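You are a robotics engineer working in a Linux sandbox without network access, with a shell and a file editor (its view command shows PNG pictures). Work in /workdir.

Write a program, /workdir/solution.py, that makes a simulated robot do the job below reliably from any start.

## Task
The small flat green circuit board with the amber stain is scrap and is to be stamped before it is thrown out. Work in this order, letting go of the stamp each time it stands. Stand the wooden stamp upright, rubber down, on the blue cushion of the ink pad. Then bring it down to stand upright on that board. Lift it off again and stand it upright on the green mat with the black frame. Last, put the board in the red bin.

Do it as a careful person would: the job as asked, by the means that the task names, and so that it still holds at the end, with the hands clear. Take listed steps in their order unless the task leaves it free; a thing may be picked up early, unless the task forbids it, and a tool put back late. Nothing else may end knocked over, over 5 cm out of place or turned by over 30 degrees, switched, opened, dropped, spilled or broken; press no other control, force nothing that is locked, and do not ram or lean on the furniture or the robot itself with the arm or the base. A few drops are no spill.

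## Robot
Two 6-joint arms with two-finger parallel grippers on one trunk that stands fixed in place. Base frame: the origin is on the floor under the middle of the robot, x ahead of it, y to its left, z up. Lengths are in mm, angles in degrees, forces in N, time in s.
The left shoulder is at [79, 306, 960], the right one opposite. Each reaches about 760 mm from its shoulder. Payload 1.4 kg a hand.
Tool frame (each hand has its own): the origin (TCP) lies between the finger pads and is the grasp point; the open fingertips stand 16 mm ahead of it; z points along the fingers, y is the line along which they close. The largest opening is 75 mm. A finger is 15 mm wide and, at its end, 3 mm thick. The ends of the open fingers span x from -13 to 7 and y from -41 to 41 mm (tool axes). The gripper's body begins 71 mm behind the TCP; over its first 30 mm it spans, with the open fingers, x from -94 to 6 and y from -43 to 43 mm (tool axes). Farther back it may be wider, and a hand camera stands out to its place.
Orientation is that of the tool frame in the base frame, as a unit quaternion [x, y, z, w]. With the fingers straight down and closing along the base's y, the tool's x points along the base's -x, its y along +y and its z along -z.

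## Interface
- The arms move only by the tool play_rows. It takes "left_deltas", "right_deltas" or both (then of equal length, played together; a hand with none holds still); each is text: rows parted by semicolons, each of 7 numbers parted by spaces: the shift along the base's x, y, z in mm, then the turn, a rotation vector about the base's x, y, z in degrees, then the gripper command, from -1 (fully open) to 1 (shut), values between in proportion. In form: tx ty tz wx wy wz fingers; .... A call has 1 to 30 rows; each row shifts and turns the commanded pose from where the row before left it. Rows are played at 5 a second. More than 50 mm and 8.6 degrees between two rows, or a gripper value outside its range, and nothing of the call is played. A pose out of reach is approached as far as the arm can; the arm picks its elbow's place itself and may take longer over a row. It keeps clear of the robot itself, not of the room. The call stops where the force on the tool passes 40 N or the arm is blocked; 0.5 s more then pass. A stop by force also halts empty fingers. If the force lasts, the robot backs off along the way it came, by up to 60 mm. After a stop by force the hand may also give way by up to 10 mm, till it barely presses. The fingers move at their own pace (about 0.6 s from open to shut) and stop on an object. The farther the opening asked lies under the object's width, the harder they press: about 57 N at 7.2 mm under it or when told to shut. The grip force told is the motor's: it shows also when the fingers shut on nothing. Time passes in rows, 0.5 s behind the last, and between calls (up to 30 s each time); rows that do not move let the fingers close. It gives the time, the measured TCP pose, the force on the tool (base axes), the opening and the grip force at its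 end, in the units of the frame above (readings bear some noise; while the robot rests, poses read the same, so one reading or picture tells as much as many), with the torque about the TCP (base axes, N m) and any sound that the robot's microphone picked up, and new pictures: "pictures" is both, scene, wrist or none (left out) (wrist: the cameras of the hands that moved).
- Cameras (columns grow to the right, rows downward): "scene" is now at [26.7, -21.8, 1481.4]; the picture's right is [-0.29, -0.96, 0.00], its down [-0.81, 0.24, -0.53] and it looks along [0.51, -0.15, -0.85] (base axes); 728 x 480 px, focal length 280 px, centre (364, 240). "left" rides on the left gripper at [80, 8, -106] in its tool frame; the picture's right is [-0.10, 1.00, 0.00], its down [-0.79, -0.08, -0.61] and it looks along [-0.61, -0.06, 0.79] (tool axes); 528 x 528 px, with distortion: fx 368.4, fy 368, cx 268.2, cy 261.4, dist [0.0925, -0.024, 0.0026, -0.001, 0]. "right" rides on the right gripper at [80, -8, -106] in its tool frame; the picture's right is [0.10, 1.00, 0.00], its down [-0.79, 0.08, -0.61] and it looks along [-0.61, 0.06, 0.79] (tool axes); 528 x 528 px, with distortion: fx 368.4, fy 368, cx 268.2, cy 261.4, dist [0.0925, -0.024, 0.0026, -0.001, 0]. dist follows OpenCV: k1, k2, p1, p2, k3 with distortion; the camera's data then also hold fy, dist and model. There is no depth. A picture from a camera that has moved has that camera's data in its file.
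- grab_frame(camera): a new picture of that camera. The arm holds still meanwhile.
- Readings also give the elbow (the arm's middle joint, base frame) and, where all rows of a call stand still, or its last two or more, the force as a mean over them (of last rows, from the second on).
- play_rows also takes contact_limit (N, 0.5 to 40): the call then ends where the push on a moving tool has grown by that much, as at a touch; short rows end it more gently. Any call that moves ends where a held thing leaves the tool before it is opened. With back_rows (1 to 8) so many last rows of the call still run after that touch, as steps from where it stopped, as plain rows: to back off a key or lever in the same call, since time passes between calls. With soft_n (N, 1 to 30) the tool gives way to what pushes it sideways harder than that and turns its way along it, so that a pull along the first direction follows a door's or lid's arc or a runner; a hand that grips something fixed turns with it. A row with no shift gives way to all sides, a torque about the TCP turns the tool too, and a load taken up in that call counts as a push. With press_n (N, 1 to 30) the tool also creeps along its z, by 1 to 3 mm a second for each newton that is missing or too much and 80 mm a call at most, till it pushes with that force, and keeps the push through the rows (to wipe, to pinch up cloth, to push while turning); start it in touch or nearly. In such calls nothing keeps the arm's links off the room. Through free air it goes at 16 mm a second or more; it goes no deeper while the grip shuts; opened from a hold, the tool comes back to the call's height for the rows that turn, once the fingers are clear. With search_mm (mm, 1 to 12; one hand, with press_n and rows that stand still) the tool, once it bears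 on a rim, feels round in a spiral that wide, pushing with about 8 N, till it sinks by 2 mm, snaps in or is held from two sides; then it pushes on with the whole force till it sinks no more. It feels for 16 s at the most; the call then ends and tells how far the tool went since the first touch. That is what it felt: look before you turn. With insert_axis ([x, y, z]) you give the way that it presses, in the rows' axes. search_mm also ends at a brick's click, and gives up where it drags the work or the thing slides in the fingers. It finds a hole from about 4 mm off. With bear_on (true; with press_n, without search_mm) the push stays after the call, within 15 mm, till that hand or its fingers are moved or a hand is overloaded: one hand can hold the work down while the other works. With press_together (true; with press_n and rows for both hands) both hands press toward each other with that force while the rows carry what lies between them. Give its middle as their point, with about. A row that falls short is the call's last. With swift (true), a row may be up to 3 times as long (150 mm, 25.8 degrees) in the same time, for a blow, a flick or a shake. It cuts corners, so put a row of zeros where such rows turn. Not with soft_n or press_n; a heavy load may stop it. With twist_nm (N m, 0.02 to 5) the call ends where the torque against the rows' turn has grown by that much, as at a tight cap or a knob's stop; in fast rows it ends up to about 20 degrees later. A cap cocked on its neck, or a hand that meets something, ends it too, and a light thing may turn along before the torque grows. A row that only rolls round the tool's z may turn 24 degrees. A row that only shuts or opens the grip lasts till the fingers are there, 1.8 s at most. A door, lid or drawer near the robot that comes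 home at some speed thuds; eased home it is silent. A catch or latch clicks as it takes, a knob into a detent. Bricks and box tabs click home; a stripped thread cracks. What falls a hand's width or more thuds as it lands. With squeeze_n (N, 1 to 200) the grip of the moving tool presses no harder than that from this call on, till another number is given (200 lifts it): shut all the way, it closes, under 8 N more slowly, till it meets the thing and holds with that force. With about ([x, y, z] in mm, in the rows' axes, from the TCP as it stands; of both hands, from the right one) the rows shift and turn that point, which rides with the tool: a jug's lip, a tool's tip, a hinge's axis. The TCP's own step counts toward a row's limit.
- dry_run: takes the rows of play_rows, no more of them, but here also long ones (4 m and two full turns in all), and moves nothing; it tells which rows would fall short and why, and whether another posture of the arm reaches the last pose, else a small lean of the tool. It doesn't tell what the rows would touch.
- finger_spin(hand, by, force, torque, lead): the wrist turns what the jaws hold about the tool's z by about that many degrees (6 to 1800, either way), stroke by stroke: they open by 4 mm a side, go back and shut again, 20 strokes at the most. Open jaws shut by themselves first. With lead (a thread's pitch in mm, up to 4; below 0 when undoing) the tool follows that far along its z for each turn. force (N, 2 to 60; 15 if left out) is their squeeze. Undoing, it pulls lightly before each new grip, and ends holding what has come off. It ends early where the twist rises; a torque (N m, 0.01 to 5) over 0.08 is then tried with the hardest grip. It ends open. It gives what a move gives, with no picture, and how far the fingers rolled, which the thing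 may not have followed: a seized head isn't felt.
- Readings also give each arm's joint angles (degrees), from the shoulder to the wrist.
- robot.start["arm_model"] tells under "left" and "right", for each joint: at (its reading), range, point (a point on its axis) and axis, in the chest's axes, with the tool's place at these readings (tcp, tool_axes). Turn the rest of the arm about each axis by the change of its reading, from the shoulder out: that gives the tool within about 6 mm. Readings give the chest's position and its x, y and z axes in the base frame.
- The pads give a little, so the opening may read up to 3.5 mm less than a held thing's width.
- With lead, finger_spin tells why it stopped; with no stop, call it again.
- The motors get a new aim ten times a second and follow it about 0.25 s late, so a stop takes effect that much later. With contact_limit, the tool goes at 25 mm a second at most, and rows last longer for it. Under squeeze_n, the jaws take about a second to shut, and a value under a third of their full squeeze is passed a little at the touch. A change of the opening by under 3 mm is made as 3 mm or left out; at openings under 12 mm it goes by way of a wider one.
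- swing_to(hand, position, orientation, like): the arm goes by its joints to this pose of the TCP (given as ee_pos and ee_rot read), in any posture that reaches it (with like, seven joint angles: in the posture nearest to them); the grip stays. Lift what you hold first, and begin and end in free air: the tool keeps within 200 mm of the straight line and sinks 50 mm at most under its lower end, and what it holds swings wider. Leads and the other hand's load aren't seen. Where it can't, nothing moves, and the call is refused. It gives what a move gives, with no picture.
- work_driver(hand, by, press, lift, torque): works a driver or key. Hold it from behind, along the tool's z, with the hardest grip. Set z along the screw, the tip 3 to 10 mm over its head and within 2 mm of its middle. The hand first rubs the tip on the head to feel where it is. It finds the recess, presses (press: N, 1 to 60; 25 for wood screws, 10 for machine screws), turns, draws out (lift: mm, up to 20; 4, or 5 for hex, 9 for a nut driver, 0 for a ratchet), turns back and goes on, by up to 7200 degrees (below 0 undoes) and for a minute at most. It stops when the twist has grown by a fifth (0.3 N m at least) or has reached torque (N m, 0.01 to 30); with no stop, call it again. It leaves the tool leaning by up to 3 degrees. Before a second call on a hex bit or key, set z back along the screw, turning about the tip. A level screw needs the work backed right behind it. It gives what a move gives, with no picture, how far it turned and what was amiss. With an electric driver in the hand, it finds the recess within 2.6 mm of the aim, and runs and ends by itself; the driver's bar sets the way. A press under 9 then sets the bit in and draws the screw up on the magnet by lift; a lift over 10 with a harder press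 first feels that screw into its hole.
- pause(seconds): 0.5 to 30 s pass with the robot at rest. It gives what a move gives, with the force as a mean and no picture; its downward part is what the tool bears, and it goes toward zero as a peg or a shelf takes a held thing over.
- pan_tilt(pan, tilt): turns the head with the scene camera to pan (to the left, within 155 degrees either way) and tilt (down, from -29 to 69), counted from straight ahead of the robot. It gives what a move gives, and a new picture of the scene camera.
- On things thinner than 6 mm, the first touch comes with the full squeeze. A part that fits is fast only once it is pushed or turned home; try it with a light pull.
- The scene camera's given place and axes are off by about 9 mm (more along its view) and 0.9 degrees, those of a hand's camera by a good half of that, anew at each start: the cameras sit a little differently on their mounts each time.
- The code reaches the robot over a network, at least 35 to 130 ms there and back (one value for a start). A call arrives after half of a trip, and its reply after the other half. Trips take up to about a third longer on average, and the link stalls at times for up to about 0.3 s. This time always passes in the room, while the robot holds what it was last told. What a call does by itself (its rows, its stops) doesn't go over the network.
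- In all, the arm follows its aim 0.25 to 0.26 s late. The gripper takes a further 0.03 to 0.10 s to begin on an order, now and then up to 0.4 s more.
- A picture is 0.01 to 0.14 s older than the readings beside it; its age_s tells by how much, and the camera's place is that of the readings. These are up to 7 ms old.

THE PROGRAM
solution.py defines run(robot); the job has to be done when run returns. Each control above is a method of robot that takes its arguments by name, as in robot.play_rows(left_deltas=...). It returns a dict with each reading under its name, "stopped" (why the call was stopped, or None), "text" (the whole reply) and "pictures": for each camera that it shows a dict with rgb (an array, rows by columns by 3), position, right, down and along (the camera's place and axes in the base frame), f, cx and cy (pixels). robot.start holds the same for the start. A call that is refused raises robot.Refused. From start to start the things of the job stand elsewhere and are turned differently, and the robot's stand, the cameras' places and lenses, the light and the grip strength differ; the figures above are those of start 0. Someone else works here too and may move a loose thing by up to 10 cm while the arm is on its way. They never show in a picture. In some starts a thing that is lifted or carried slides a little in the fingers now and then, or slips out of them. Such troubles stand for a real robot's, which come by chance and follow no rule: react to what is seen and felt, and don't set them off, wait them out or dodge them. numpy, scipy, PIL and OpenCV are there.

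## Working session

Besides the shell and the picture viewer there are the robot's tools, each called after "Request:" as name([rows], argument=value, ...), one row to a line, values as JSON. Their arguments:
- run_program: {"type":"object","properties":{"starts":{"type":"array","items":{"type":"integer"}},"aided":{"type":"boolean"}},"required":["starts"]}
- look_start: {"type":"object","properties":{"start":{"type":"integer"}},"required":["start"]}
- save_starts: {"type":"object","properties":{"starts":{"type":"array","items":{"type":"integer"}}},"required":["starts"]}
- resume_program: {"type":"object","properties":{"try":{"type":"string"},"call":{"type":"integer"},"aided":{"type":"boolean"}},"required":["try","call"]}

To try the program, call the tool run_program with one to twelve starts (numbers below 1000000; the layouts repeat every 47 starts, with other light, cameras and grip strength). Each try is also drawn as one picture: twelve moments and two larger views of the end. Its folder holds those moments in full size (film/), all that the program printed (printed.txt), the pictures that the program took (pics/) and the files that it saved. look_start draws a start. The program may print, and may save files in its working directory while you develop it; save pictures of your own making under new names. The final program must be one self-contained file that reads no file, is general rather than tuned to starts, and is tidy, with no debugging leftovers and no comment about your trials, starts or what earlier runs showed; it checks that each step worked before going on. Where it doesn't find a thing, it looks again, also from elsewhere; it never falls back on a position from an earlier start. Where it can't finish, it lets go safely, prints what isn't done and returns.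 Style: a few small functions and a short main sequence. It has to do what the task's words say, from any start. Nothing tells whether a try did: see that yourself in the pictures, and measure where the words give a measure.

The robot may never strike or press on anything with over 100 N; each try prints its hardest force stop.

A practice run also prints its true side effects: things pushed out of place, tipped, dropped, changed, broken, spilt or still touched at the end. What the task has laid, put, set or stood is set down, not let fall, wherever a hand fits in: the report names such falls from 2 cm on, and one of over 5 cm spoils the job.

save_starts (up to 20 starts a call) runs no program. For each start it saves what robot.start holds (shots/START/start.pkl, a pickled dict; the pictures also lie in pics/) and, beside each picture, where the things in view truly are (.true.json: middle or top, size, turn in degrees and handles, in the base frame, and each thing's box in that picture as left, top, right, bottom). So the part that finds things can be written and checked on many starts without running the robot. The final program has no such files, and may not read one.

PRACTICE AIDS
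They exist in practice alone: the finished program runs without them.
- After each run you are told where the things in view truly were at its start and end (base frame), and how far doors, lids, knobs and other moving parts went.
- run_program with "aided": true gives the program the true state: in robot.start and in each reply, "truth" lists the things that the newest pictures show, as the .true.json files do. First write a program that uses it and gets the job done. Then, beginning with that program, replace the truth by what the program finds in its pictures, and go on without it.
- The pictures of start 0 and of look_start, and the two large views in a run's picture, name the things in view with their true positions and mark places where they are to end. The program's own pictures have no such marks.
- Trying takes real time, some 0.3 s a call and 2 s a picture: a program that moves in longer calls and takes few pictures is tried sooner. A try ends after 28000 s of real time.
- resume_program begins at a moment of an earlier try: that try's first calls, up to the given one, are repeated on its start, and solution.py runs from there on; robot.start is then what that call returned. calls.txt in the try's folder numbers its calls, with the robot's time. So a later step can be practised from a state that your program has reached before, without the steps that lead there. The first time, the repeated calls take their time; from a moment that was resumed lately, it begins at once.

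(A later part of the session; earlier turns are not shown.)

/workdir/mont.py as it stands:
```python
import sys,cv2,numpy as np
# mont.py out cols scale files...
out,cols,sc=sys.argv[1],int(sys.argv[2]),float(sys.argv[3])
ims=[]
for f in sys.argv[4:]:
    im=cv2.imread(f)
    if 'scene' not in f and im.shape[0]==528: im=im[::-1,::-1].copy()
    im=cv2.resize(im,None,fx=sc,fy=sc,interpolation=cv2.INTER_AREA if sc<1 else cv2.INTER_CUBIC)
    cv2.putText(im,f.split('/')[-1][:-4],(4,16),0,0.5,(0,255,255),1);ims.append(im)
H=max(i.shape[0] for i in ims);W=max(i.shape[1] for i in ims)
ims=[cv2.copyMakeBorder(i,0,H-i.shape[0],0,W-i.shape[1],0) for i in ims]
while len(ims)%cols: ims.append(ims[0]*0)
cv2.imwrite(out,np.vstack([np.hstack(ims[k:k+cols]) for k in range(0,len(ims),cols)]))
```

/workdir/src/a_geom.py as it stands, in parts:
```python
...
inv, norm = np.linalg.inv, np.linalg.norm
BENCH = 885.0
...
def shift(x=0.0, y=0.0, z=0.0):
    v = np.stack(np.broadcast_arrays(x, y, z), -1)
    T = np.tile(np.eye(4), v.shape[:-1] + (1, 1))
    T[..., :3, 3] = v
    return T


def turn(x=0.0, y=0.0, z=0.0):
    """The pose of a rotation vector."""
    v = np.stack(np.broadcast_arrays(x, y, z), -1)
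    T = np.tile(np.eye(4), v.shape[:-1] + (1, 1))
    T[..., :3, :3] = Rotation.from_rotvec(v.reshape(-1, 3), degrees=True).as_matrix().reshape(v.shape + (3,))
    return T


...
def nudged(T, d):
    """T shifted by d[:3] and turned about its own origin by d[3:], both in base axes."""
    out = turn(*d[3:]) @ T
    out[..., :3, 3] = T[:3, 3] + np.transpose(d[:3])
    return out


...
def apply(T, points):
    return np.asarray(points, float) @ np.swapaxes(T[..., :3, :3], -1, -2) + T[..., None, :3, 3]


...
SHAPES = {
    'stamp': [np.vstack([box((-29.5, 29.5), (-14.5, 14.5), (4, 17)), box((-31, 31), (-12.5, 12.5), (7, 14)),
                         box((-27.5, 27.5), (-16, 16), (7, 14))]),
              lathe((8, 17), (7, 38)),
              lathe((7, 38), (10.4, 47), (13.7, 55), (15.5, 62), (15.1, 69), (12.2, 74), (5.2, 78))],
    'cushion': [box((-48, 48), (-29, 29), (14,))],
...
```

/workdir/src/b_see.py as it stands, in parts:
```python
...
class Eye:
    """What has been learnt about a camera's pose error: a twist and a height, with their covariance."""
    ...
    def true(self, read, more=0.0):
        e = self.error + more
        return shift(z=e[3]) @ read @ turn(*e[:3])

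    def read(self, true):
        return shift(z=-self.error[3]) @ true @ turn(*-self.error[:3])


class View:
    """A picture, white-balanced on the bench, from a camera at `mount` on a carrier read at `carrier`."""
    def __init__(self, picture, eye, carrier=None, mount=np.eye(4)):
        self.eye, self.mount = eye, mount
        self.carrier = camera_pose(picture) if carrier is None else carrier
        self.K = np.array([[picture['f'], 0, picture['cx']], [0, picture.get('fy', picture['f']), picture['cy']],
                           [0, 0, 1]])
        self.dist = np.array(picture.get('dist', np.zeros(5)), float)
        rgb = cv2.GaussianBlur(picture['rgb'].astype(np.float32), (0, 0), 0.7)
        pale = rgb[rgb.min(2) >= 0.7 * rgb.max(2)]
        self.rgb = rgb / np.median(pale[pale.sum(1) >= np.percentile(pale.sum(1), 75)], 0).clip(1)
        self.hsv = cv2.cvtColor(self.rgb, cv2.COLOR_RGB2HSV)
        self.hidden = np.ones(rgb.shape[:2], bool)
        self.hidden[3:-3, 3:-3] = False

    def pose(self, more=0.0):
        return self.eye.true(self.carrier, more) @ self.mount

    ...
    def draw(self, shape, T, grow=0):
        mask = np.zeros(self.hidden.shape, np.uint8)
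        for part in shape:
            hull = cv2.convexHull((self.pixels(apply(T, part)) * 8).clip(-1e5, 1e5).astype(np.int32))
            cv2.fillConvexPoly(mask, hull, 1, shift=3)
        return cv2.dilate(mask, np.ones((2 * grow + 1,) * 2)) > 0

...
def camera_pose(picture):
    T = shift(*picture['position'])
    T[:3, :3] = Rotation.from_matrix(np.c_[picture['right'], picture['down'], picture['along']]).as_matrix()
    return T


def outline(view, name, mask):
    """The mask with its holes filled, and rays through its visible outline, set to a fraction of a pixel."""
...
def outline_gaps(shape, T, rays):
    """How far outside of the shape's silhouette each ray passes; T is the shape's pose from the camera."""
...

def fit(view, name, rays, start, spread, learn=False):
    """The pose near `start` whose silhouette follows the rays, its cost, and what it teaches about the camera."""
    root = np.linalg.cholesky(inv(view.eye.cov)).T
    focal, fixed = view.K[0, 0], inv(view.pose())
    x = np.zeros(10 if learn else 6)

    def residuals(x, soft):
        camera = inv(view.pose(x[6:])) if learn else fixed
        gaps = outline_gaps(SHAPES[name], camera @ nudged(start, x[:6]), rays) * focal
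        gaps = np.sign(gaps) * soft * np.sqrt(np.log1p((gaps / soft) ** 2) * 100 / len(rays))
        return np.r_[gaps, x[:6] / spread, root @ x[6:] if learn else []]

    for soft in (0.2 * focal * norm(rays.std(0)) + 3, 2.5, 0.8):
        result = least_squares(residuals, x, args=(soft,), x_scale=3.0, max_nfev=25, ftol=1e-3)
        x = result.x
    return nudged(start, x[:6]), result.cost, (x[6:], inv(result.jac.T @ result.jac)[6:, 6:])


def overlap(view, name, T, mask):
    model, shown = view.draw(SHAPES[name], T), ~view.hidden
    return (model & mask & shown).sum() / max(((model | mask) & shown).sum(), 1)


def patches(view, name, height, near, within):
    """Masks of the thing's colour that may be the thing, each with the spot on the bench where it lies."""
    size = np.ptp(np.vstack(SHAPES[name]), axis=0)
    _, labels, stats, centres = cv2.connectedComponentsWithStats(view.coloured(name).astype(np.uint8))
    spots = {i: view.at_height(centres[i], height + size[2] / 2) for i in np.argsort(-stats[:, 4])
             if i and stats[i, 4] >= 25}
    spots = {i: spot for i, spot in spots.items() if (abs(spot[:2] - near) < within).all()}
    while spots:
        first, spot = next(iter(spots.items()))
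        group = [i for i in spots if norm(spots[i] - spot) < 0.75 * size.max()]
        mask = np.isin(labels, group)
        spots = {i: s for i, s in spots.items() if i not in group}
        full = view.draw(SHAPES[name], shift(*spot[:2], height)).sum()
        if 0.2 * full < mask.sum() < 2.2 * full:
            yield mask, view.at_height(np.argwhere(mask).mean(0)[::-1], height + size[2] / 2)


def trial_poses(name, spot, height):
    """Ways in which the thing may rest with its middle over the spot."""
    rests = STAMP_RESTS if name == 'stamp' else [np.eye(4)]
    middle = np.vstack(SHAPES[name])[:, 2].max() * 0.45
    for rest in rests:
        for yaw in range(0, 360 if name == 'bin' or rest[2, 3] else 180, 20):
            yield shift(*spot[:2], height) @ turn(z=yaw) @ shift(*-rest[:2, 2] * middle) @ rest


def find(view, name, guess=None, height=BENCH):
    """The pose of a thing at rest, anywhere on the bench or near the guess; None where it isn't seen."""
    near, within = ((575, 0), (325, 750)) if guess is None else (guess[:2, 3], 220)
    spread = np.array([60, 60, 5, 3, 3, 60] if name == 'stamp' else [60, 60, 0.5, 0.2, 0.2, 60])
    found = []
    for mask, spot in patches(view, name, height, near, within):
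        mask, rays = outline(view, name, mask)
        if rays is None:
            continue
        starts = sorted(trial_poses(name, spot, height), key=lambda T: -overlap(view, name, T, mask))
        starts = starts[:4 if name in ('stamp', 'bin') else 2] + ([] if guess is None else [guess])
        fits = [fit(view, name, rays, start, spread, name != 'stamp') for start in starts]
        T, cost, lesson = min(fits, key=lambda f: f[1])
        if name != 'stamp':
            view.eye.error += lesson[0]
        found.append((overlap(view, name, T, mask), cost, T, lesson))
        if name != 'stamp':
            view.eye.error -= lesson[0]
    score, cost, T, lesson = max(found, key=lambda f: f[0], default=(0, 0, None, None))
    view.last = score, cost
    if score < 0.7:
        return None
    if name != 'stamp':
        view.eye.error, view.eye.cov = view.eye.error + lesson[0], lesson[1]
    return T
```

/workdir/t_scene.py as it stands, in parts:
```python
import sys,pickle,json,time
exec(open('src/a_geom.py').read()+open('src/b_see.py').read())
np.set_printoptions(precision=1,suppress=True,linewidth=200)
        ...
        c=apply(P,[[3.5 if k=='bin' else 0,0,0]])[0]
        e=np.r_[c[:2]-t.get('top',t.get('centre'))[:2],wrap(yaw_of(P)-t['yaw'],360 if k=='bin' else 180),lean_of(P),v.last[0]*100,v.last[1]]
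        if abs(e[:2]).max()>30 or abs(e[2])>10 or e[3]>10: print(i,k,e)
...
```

```bash
cd /workdir; python - <<'EOF'
s=open('src/b_see.py').read()
i=s.index('def fit(view')
j=s.index('def patches(')
k=s.index('def trial_poses(')
l=s.index('def find(')
new_fit='''def fit(view, name, rays, start, spread, learn=False):
    """The pose near `start` whose silhouette follows the rays, its cost, and what it teaches about the camera."""
    root = np.linalg.cholesky(inv(view.eye.cov)).T
    focal, fixed = view.K[0, 0], inv(view.pose())
    x = np.zeros(10 if learn else 6)

    def residuals(x, soft):
        camera = inv(view.pose(x[6:])) if learn else fixed
        gaps = outline_gaps(SHAPES[name], camera @ nudged(start, x[:6]), rays) * focal
        gaps = np.sign(gaps) * soft * np.sqrt(np.log1p((gaps / soft) ** 2) * 100 / len(rays))
        return np.r_[gaps, x[:6] / spread, root @ x[6:] if learn else []]

    for soft in (0.2 * focal * norm(rays.std(0)) + 3, 2.5, 0.8):
        result = least_squares(residuals, x, args=(soft,), x_scale=3.0, max_nfev=25, ftol=1e-3)
        x = result.x
    lesson = (x[6:], inv(result.jac.T @ result.jac)[6:, 6:]) if learn else (0.0, view.eye.cov)
    return nudged(start, x[:6]), result.cost, lesson


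def overlap(view, name, T, mask):
    model, shown = view.draw(SHAPES[name], T), ~view.hidden
    return (model & mask & shown).sum() / max(((model | mask) & shown).sum(), 1)


'''
new_find='''def find(view, name, guess=None, height=BENCH):
    """The pose of a thing at rest, anywhere on the bench or near the guess; None where it isn't seen."""
    near, within = ((575, 0), (325, 750)) if guess is None else (guess[:2, 3], 220)
    spread = np.array([60, 60, 5, 3, 3, 60] if name == 'stamp' else [60, 60, 0.5, 0.2, 0.2, 60])
    found = []
    for mask, spot in patches(view, name, height, near, within):
        mask, rays = outline(view, name, mask)
        if rays is None:
            continue
        starts = sorted(trial_poses(name, spot, height), key=lambda T: -overlap(view, name, T, mask))
        starts = starts[:4 if name in ('stamp', 'bin') else 2] + ([] if guess is None else [guess])
        fits = [fit(view, name, rays, start, spread, view.close and name != 'stamp') for start in starts]
        T, _, lesson = min(fits, key=lambda f: f[1])
        found.append((overlap(view, name, view.pose() @ inv(view.pose(lesson[0])) @ T, mask), T, lesson))
    score, T, lesson = max(found, key=lambda f: f[0], default=(0, None, None))
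    view.last = score
    if score < (0.75 if view.close else 0.55):
        return None
    view.eye.error, view.eye.cov = view.eye.error + lesson[0], lesson[1]
    if guess is not None and name != 'bin' and (T[:3, 0] @ guess[:3, 0]) < 0:
        T = T @ turn(z=180)
    return T


def track(view, name, guess, spread):
    """The pose of a thing that is not at rest on the bench but should be near the guess; None where it isn't."""
    coloured = view.coloured(name)
    labels = cv2.connectedComponents(coloured.astype(np.uint8))[1]
    mask = np.isin(labels, labels[coloured & view.draw(SHAPES[name], guess, 4)])
    mask, rays = outline(view, name, mask) if mask.any() else (mask, None)
    if rays is None:
        return None
    T = fit(view, name, rays, guess, np.array(spread))[0]
    view.last = overlap(view, name, T, mask)
    return T if overlap(view, name, T, mask) > 0.6 else None


def bare_bench(view):
    """Where the picture shows the pale top of the bench."""
    bare = (view.hsv[..., 1] < 0.17) & (view.hsv[..., 2] > 0.62)
    return cv2.morphologyEx(bare.astype(np.uint8), cv2.MORPH_CLOSE, np.ones((3, 3))) > 0


def sample(view, image, x, y):
    """The image's values at these places on the bench; nan where they are out of sight."""
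    points = np.stack(np.broadcast_arrays(x, y, BENCH), -1)
    pixels = view.pixels(points.reshape(-1, 3))
    values = map_coordinates(np.where(view.hidden, np.nan, image), pixels.T[::-1], order=1, cval=np.nan)
    return values.reshape(points.shape[:-1])


def front_edge(view, xs, ys):
    """The x of the bench's front edge at each y: where bare bench begins behind something dark. Else nan."""
    light = sample(view, view.hsv[..., 2], xs, ys[:, None])
    bare = sample(view, bare_bench(view), xs, ys[:, None]) > 0.5
    begins = np.array([bare[:, i + 2:i + 14].all(1) & (light[:, i - 8:i - 2] < 0.55).any(1) & ~bare[:, i - 2]
                       for i in range(8, len(xs) - 14)]).T
    edges = np.full(len(ys), np.nan)
    for row in np.flatnonzero(begins.any(1)):
        i = begins[row].argmax() + 8
        edges[row] = np.interp(i - 1.5 + np.nan_to_num(np.diff(light[row, i - 2:i + 8])).argmax(), range(len(xs)), xs)
    return edges


def camera_mount(views):
    """A hand camera's true place on its gripper, from where the two dark fingertips show in its pictures."""
    view, tips = views[0], np.array([(4.5, -39, 16), (4.5, 39, 16)])
    dark = np.max([v.hsv[..., 2] for v in views], 0) < 0.55
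    seen = []
    for u, v in view.pixels(apply(view.eye.true(view.carrier), tips)).astype(int):
        labels = cv2.connectedComponents(dark[v - 35:v + 35, u - 35:u + 35].astype(np.uint8))[1]
        rows, columns = np.nonzero(labels == np.bincount(labels[-1], minlength=2)[1:].argmax() + 1)
        if len(rows) == 0 or rows.min() == 0:
            return None
        seen.append((u - 35 + columns[rows < rows.min() + 4].mean(), v - 35 + rows.min()))

    def gaps(d):
        p = apply(inv(shift(*d) @ view.mount), tips)
        return np.r_[(p[:, :2] / p[:, 2:] - view.rays(seen)).ravel() * view.K[0, 0], d / 6]

    result = least_squares(gaps, np.zeros(3))
    view.last = result.x, result.cost, np.array(seen).ravel()
    return shift(*result.x) @ view.mount if result.cost < 20 else None


'''
s=s[:i]+new_fit+s[j:l]+new_find
s=s.replace("        self.eye, self.mount = eye, mount\n","        self.eye, self.mount, self.close = eye, mount, carrier is not None\n")
open('src/b_see.py','w').write(s)
EOF
sed -i 's/v.last\[0\]\*100,v.last\[1\]/v.last*100/' t_scene.py
cat >> t_scene.py <<'EOF'
EOF
python t_scene.py &
cat > t_tip.py <<'EOF'
import sys,pickle,json,time
exec(open('src/a_geom.py').read()+open('src/b_see.py').read())
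np.set_printoptions(precision=1,suppress=True,linewidth=200)
def hv(r,h):
    p=r['pictures'][h];tool=shift(*r[h+'_ee_pos']);tool[:3,:3]=Rotation.from_quat(r[h+'_ee_rot']).as_matrix()
    return View(p,Eye(3,6),tool,inv(tool)@camera_pose(p))
for d in ('005_start1','007_start1','007_start21','007_start24','009_start10','009_start29'):
    L=pickle.load(open(f'runs/{d}/log.pkl','rb'))
    for h in ('left','right'):
        V=[hv(r,h) for tag,hh,_,_,r in L if hh==h and h in r.get('pictures',{}) and r[h+'_grip_width']>73]
        for k in range(0,min(len(V)-2,12),4):
            V[k].last=None;m=camera_mount(V[k:k+3]);print(d,h,k,m is not None,V[k].last and (V[k].last[0],round(V[k].last[1],1),V[k].last[2]))
for i in range(0,60,4):
    s=pickle.load(open(f'shots/{i}/start.pkl','rb'));T=json.load(open(f'shots/{i}/pics/000_scene.true.json'))['things']
    v=View(s['pictures']['scene'],Eye(.6,7));m=[t for t in T if t['name']=='cleaning jig'][0]['centre'];b=[t for t in T if 'board' in t['name']][0]['centre']
    e=front_edge(v,np.arange(230,520,1.5),np.arange(-400,400,10.));P=find(v,'board')
    print(i,np.isfinite(e).sum(),np.nanpercentile(e,[10,50,90])-(m[0]-380),'rel board',round(np.nanmedian(e)-(m[0]-380)-(P[0,3]-b[0]),1))
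EOF
python t_tip.py; wait
```

```text
005_start1 left 0 True (array([-4. ,  1.6,  4.5]), np.float64(1.2), array([156.7, 228. , 367. , 212. ]))
005_start1 left 4 True (array([-3.5,  1.4,  4.5]), np.float64(1.0), array([156.7, 228. , 367. , 212. ]))
005_start1 right 0 True (array([ 3.8, -3.6, -5.2]), np.float64(1.0), array([176.3, 215. , 369.4, 232. ]))
005_start1 right 4 True (array([ 4.1, -2.5, -5.4]), np.float64(0.8), array([176.1, 215. , 369.4, 232. ]))
007_start1 left 0 True (array([-3.6,  1.7,  4.6]), np.float64(0.5), array([156.8, 229. , 367.1, 212. ]))
007_start1 left 4 True (array([-4.2,  1.5,  4.6]), np.float64(1.3), array([156.7, 228. , 367. , 212. ]))
007_start1 left 8 True (array([-4.2,  1.6,  4.9]), np.float64(0.9), array([156.9, 228. , 367.4, 211. ]))
007_start1 right 0 True (array([ 3.6, -3.2, -5. ]), np.float64(0.8), array([176. , 215. , 369.4, 232. ]))
007_start1 right 4 True (array([ 3.6, -3. , -5.6]), np.float64(0.9), array([176.2, 215. , 369.4, 232. ]))
007_start1 right 8 True (array([ 3.5, -2.4, -5.5]), np.float64(0.8), array([176.1, 215. , 369.4, 232. ]))
007_start21 left 0 True (array([ 1.5, -1.1,  2.5]), np.float64(0.1), array([170.1, 237. , 373.7, 220. ]))
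007_start21 left 4 True (array([ 1.5, -0.9,  2.9]), np.float64(0.2), array([169.9, 237. , 373.7, 220. ]))
007_start21 left 8 True (array([ 1.3, -1.2,  2.9]), np.float64(0.2), array([169.9, 237. , 373.9, 220. ]))
007_start21 right 0 True (array([-4.9, -1. , -1.4]), np.float64(0.4), array([170. , 201. , 375.4, 218. ]))
007_start21 right 4 True (array([-3.9,  0.2, -4.8]), np.float64(0.8), array([170.1, 201. , 369.8, 217. ]))
007_start21 right 8 True (array([-5.3, -1.3, -1.5]), np.float64(0.5), array([170.2, 200. , 375.5, 218. ]))
007_start24 left 0 True (array([-2. ,  0.9, -3.5]), np.float64(0.2), array([166.1, 221. , 365.7, 204. ]))
007_start24 left 4 True (array([-7.7, -3.5,  6.1]), np.float64(1.6), array([166. , 221. , 383.5, 202. ]))
007_start24 left 8 True (array([-2. ,  0.6, -3.5]), np.float64(0.2), array([166.1, 221. , 365.7, 204. ]))
007_start24 right 0 True (array([ 4.9, -5.3, -3.7]), np.float64(0.9), array([183.9, 221. , 377.4, 237. ]))
007_start24 right 4 False (array([-4.1, -7.2,  6.8]), np.float64(21.0), array([183.7, 221. , 397.6, 230. ]))
007_start24 right 8 True (array([ 5. , -5. , -3.4]), np.float64(0.9), array([183.8, 221. , 377.4, 237. ]))
009_start10 left 0 True (array([ 1.4, -5. ,  0.1]), np.float64(0.8), array([182.6, 233. , 384.2, 215. ]))
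009_start10 right 0 True (array([ 0.3,  0.3, -5.1]), np.float64(0.8), array([168.2, 209. , 363.2, 227. ]))
009_start10 right 4 True (array([ 0.8,  0.3, -5.4]), np.float64(0.9), array([168.2, 209. , 363.3, 227. ]))
009_start29 left 0 True (array([-5.7,  3.8,  5.1]), np.float64(1.2), array([147.7, 225. , 360.6, 208. ]))
009_start29 right 0 True (array([6.3, 4.4, 0.2]), np.float64(0.9), array([154.7, 226. , 353.5, 243. ]))
009_start29 right 4 True (array([6. , 4.4, 0.2]), np.float64(0.9), array([154.8, 226. , 353.5, 243. ]))
0 75 [18.2 19.8 23.7] rel board 6.0
4 73 [-9.9 -7.2 -1.6] rel board 10.7
8 60 [ -0.2   4.2 131.9] rel board 11.2
12 70 [ 18.1  18.2 165.4] rel board 10.8
16 70 [ 10.8  12.2 129.4] rel board 7.9
20 80 [16.8 21.2 25.8] rel board 4.5
24 65 [13.8 15.2 54.6] rel board 6.1
28 75 [13.8 13.8 15.2] rel board 3.5
32 55 [  9.2  12.2 121.8] rel board 9.0
36 77 [ 4.8  6.2 67.2] rel board 9.2
40 67 [ -7.2  -4.2 159.2] rel board 8.6
44 68 [21.2 22.8 24.2] rel board 6.2
48 74 [3.2 4.8 6.2] rel board 3.9
52 61 [ 6.2  9.2 15.2] rel board 6.0
56 72 [-0.8  0.8 38.1] rel board 6.5
0 bin none 0.3208489388264669
2 bin none 0.35829838226482924
3 bin [ 51.   25.5 143.    0.1  65. ]
4 bin none 0
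5 bin none 0.4307767703994119
6 stamp [18.4 12.  13.6  4.4 72.9]
8 bin none 0
9 bin none 0
9 stamp [32.1 31.1 -0.8  2.8 78.8]
10 bin none 0.2672533580361278
12 bin [  13.6   10.9 -179.     0.    88.2]
16 bin none 0.29778972520908004
17 bin none 0.4635157545605307
24 bin [ 32.7 -12.9 -73.1   0.   67.3]
26 stamp [11.3 -2.6 17.9  1.6 59.3]
31 bin none 0.26983190799174284
35 bin none 0
37 bin [  23.    -6.5 -178.6    0.    81.4]
41 mat [31.1  7.4 -0.7  0.2 98.1]
43 bin none 0
46 bin none 0
47 bin none 0.30319272896760663
47 stamp none 0.30344827586206896
49 bin none 0.41496598639455784
50 bin [ 18.7  -6.2 179.    0.   56.4]
51 bin none 0
52 bin none 0.50111557340473
55 bin none 0
56 bin none 0
57 bin none 0.291740674955595
57 stamp [36.1  9.2 -3.   2.  87.7]
59 bin [  15.     4.6 -179.     0.    89. ]
mat 59 mean [ 4.1  2.6  0.   0.3 94.3] sd [10.8 10.6  0.6  0.1  2.7] min [-22.  -21.   -1.5   0.   87.5] max [30.  23.6  1.4  0.4 98.9]
board 60 mean [ 4.6  2.5 -0.1  0.1 94.3] sd [9.1 9.5 0.6 0.1 3.2] min [-17.9 -17.   -1.6   0.   79.5] max [25.2 20.9  1.2  0.2 98.3]
cushion 60 mean [-0.4  3.3  0.   0.1 83.2] sd [8.9 9.3 0.7 0.  2.4] min [-19.7 -14.6  -1.4   0.1  78.4] max [25.5 23.7  1.6  0.2 89.6]
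bin 34 mean [ 2.9  1.3 -0.3  0.1 91.8] sd [ 8.4 11.   0.9  0.   8. ] min [-17.2 -20.5  -3.    0.   61.6] max [22.1 24.7  1.2  0.2 98. ]
stamp 55 mean [ 8.8  8.2 -0.2  2.8 82.8] sd [ 8.9 10.   3.9  1.1  5.1] min [-10.8 -10.   -9.8   0.9  62.6] max [29.6 27.8  9.9  5.2 92.2]
53.68065118789673
```

```bash
cd /workdir; ls runs/008_start1/pics | grep png | tr '\n' ' '; P=runs/008_start1/pics; python mont.py v/a.png 3 0.9 $(ls $P/*right.png | tail -4) $(ls $P/*scene.png | tail -1); cat runs/008_start1/printed.txt | tail -12 | cut -c1-200
```

```text
000_left.png 000_right.png 000_scene.png 003_scene.png 004_right.png 007_right.png 014_right.png 014_scene.png 015_right.png 015_scene.png 016_right.png 016_scene.png 017_right.png 017_scene.png 018_right.png 018_scene.png press r t 16.6 cmd [454.2 -64.6 900.1] err [2.4 0.5 3.9] [ 0.3 -0.5 -0.2] F [1.0, 1.0, 2.0] w 75.1  
press r t 17.8 cmd [454.2 -64.6 897.1] err [2.6 0.4 6.8] [ 0.3 -0.5 -0.2] F [3.1, 2.7, 4.5] w 75.1  
press r t 18.9 cmd [454.2 -64.6 894.1] err [2.8 0.7 9.5] [ 0.3 -0.6 -0.2] F [3.8, 1.0, 6.4] w 75.1  
turn r t 20.9 cmd [455.2 -67.6 894.1] err [12.4  6.6  9.9] [ 1.7 -2.5 -1. ] F [1.9, 2.0, 3.8] w 75.1  
    freshly soldered board ([466.0, -63.0, 887.0], 138.0, 0, [885.0, 890.0])
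drag r t 24.9 cmd [328.3 -50.  894.1] err [19.5  9.1 10.8] [ 2.4 -3.5 -1.2] F [3.2, 1.3, 5.3] w 74.7  
    freshly soldered board ([352.0, -43.0, 888.0], 160.0, 2, [883.0, 893.0])
 r t 25.8 cmd [328.3 -50.  954.1] err [ 2.7 -3.1 -8.5] [-1.1  0.4 -0.7] F [-0.3, -0.5, -2.8] w 75.1  
    freshly soldered board ([347.0, -44.0, 887.0], 164.0, 0, [885.0, 890.0])
 r t 28.6 cmd [270. -30. 960.] err [ 1.3  0.3 -4.3] [-0.3  0.6 -0.2] F [0.0, 3.9, -0.4] w 75.1  
 r t 29.8 cmd [262. -40. 915.] err [ 2.3  2.1 -0.4] [ 0.8  0.2 -0.3] F [-0.1, -0.9, 2.3] w 75.1  
    freshly soldered board ([347.0, -44.0, 887.0], 164.0, 0, [885.0, 890.0])
```

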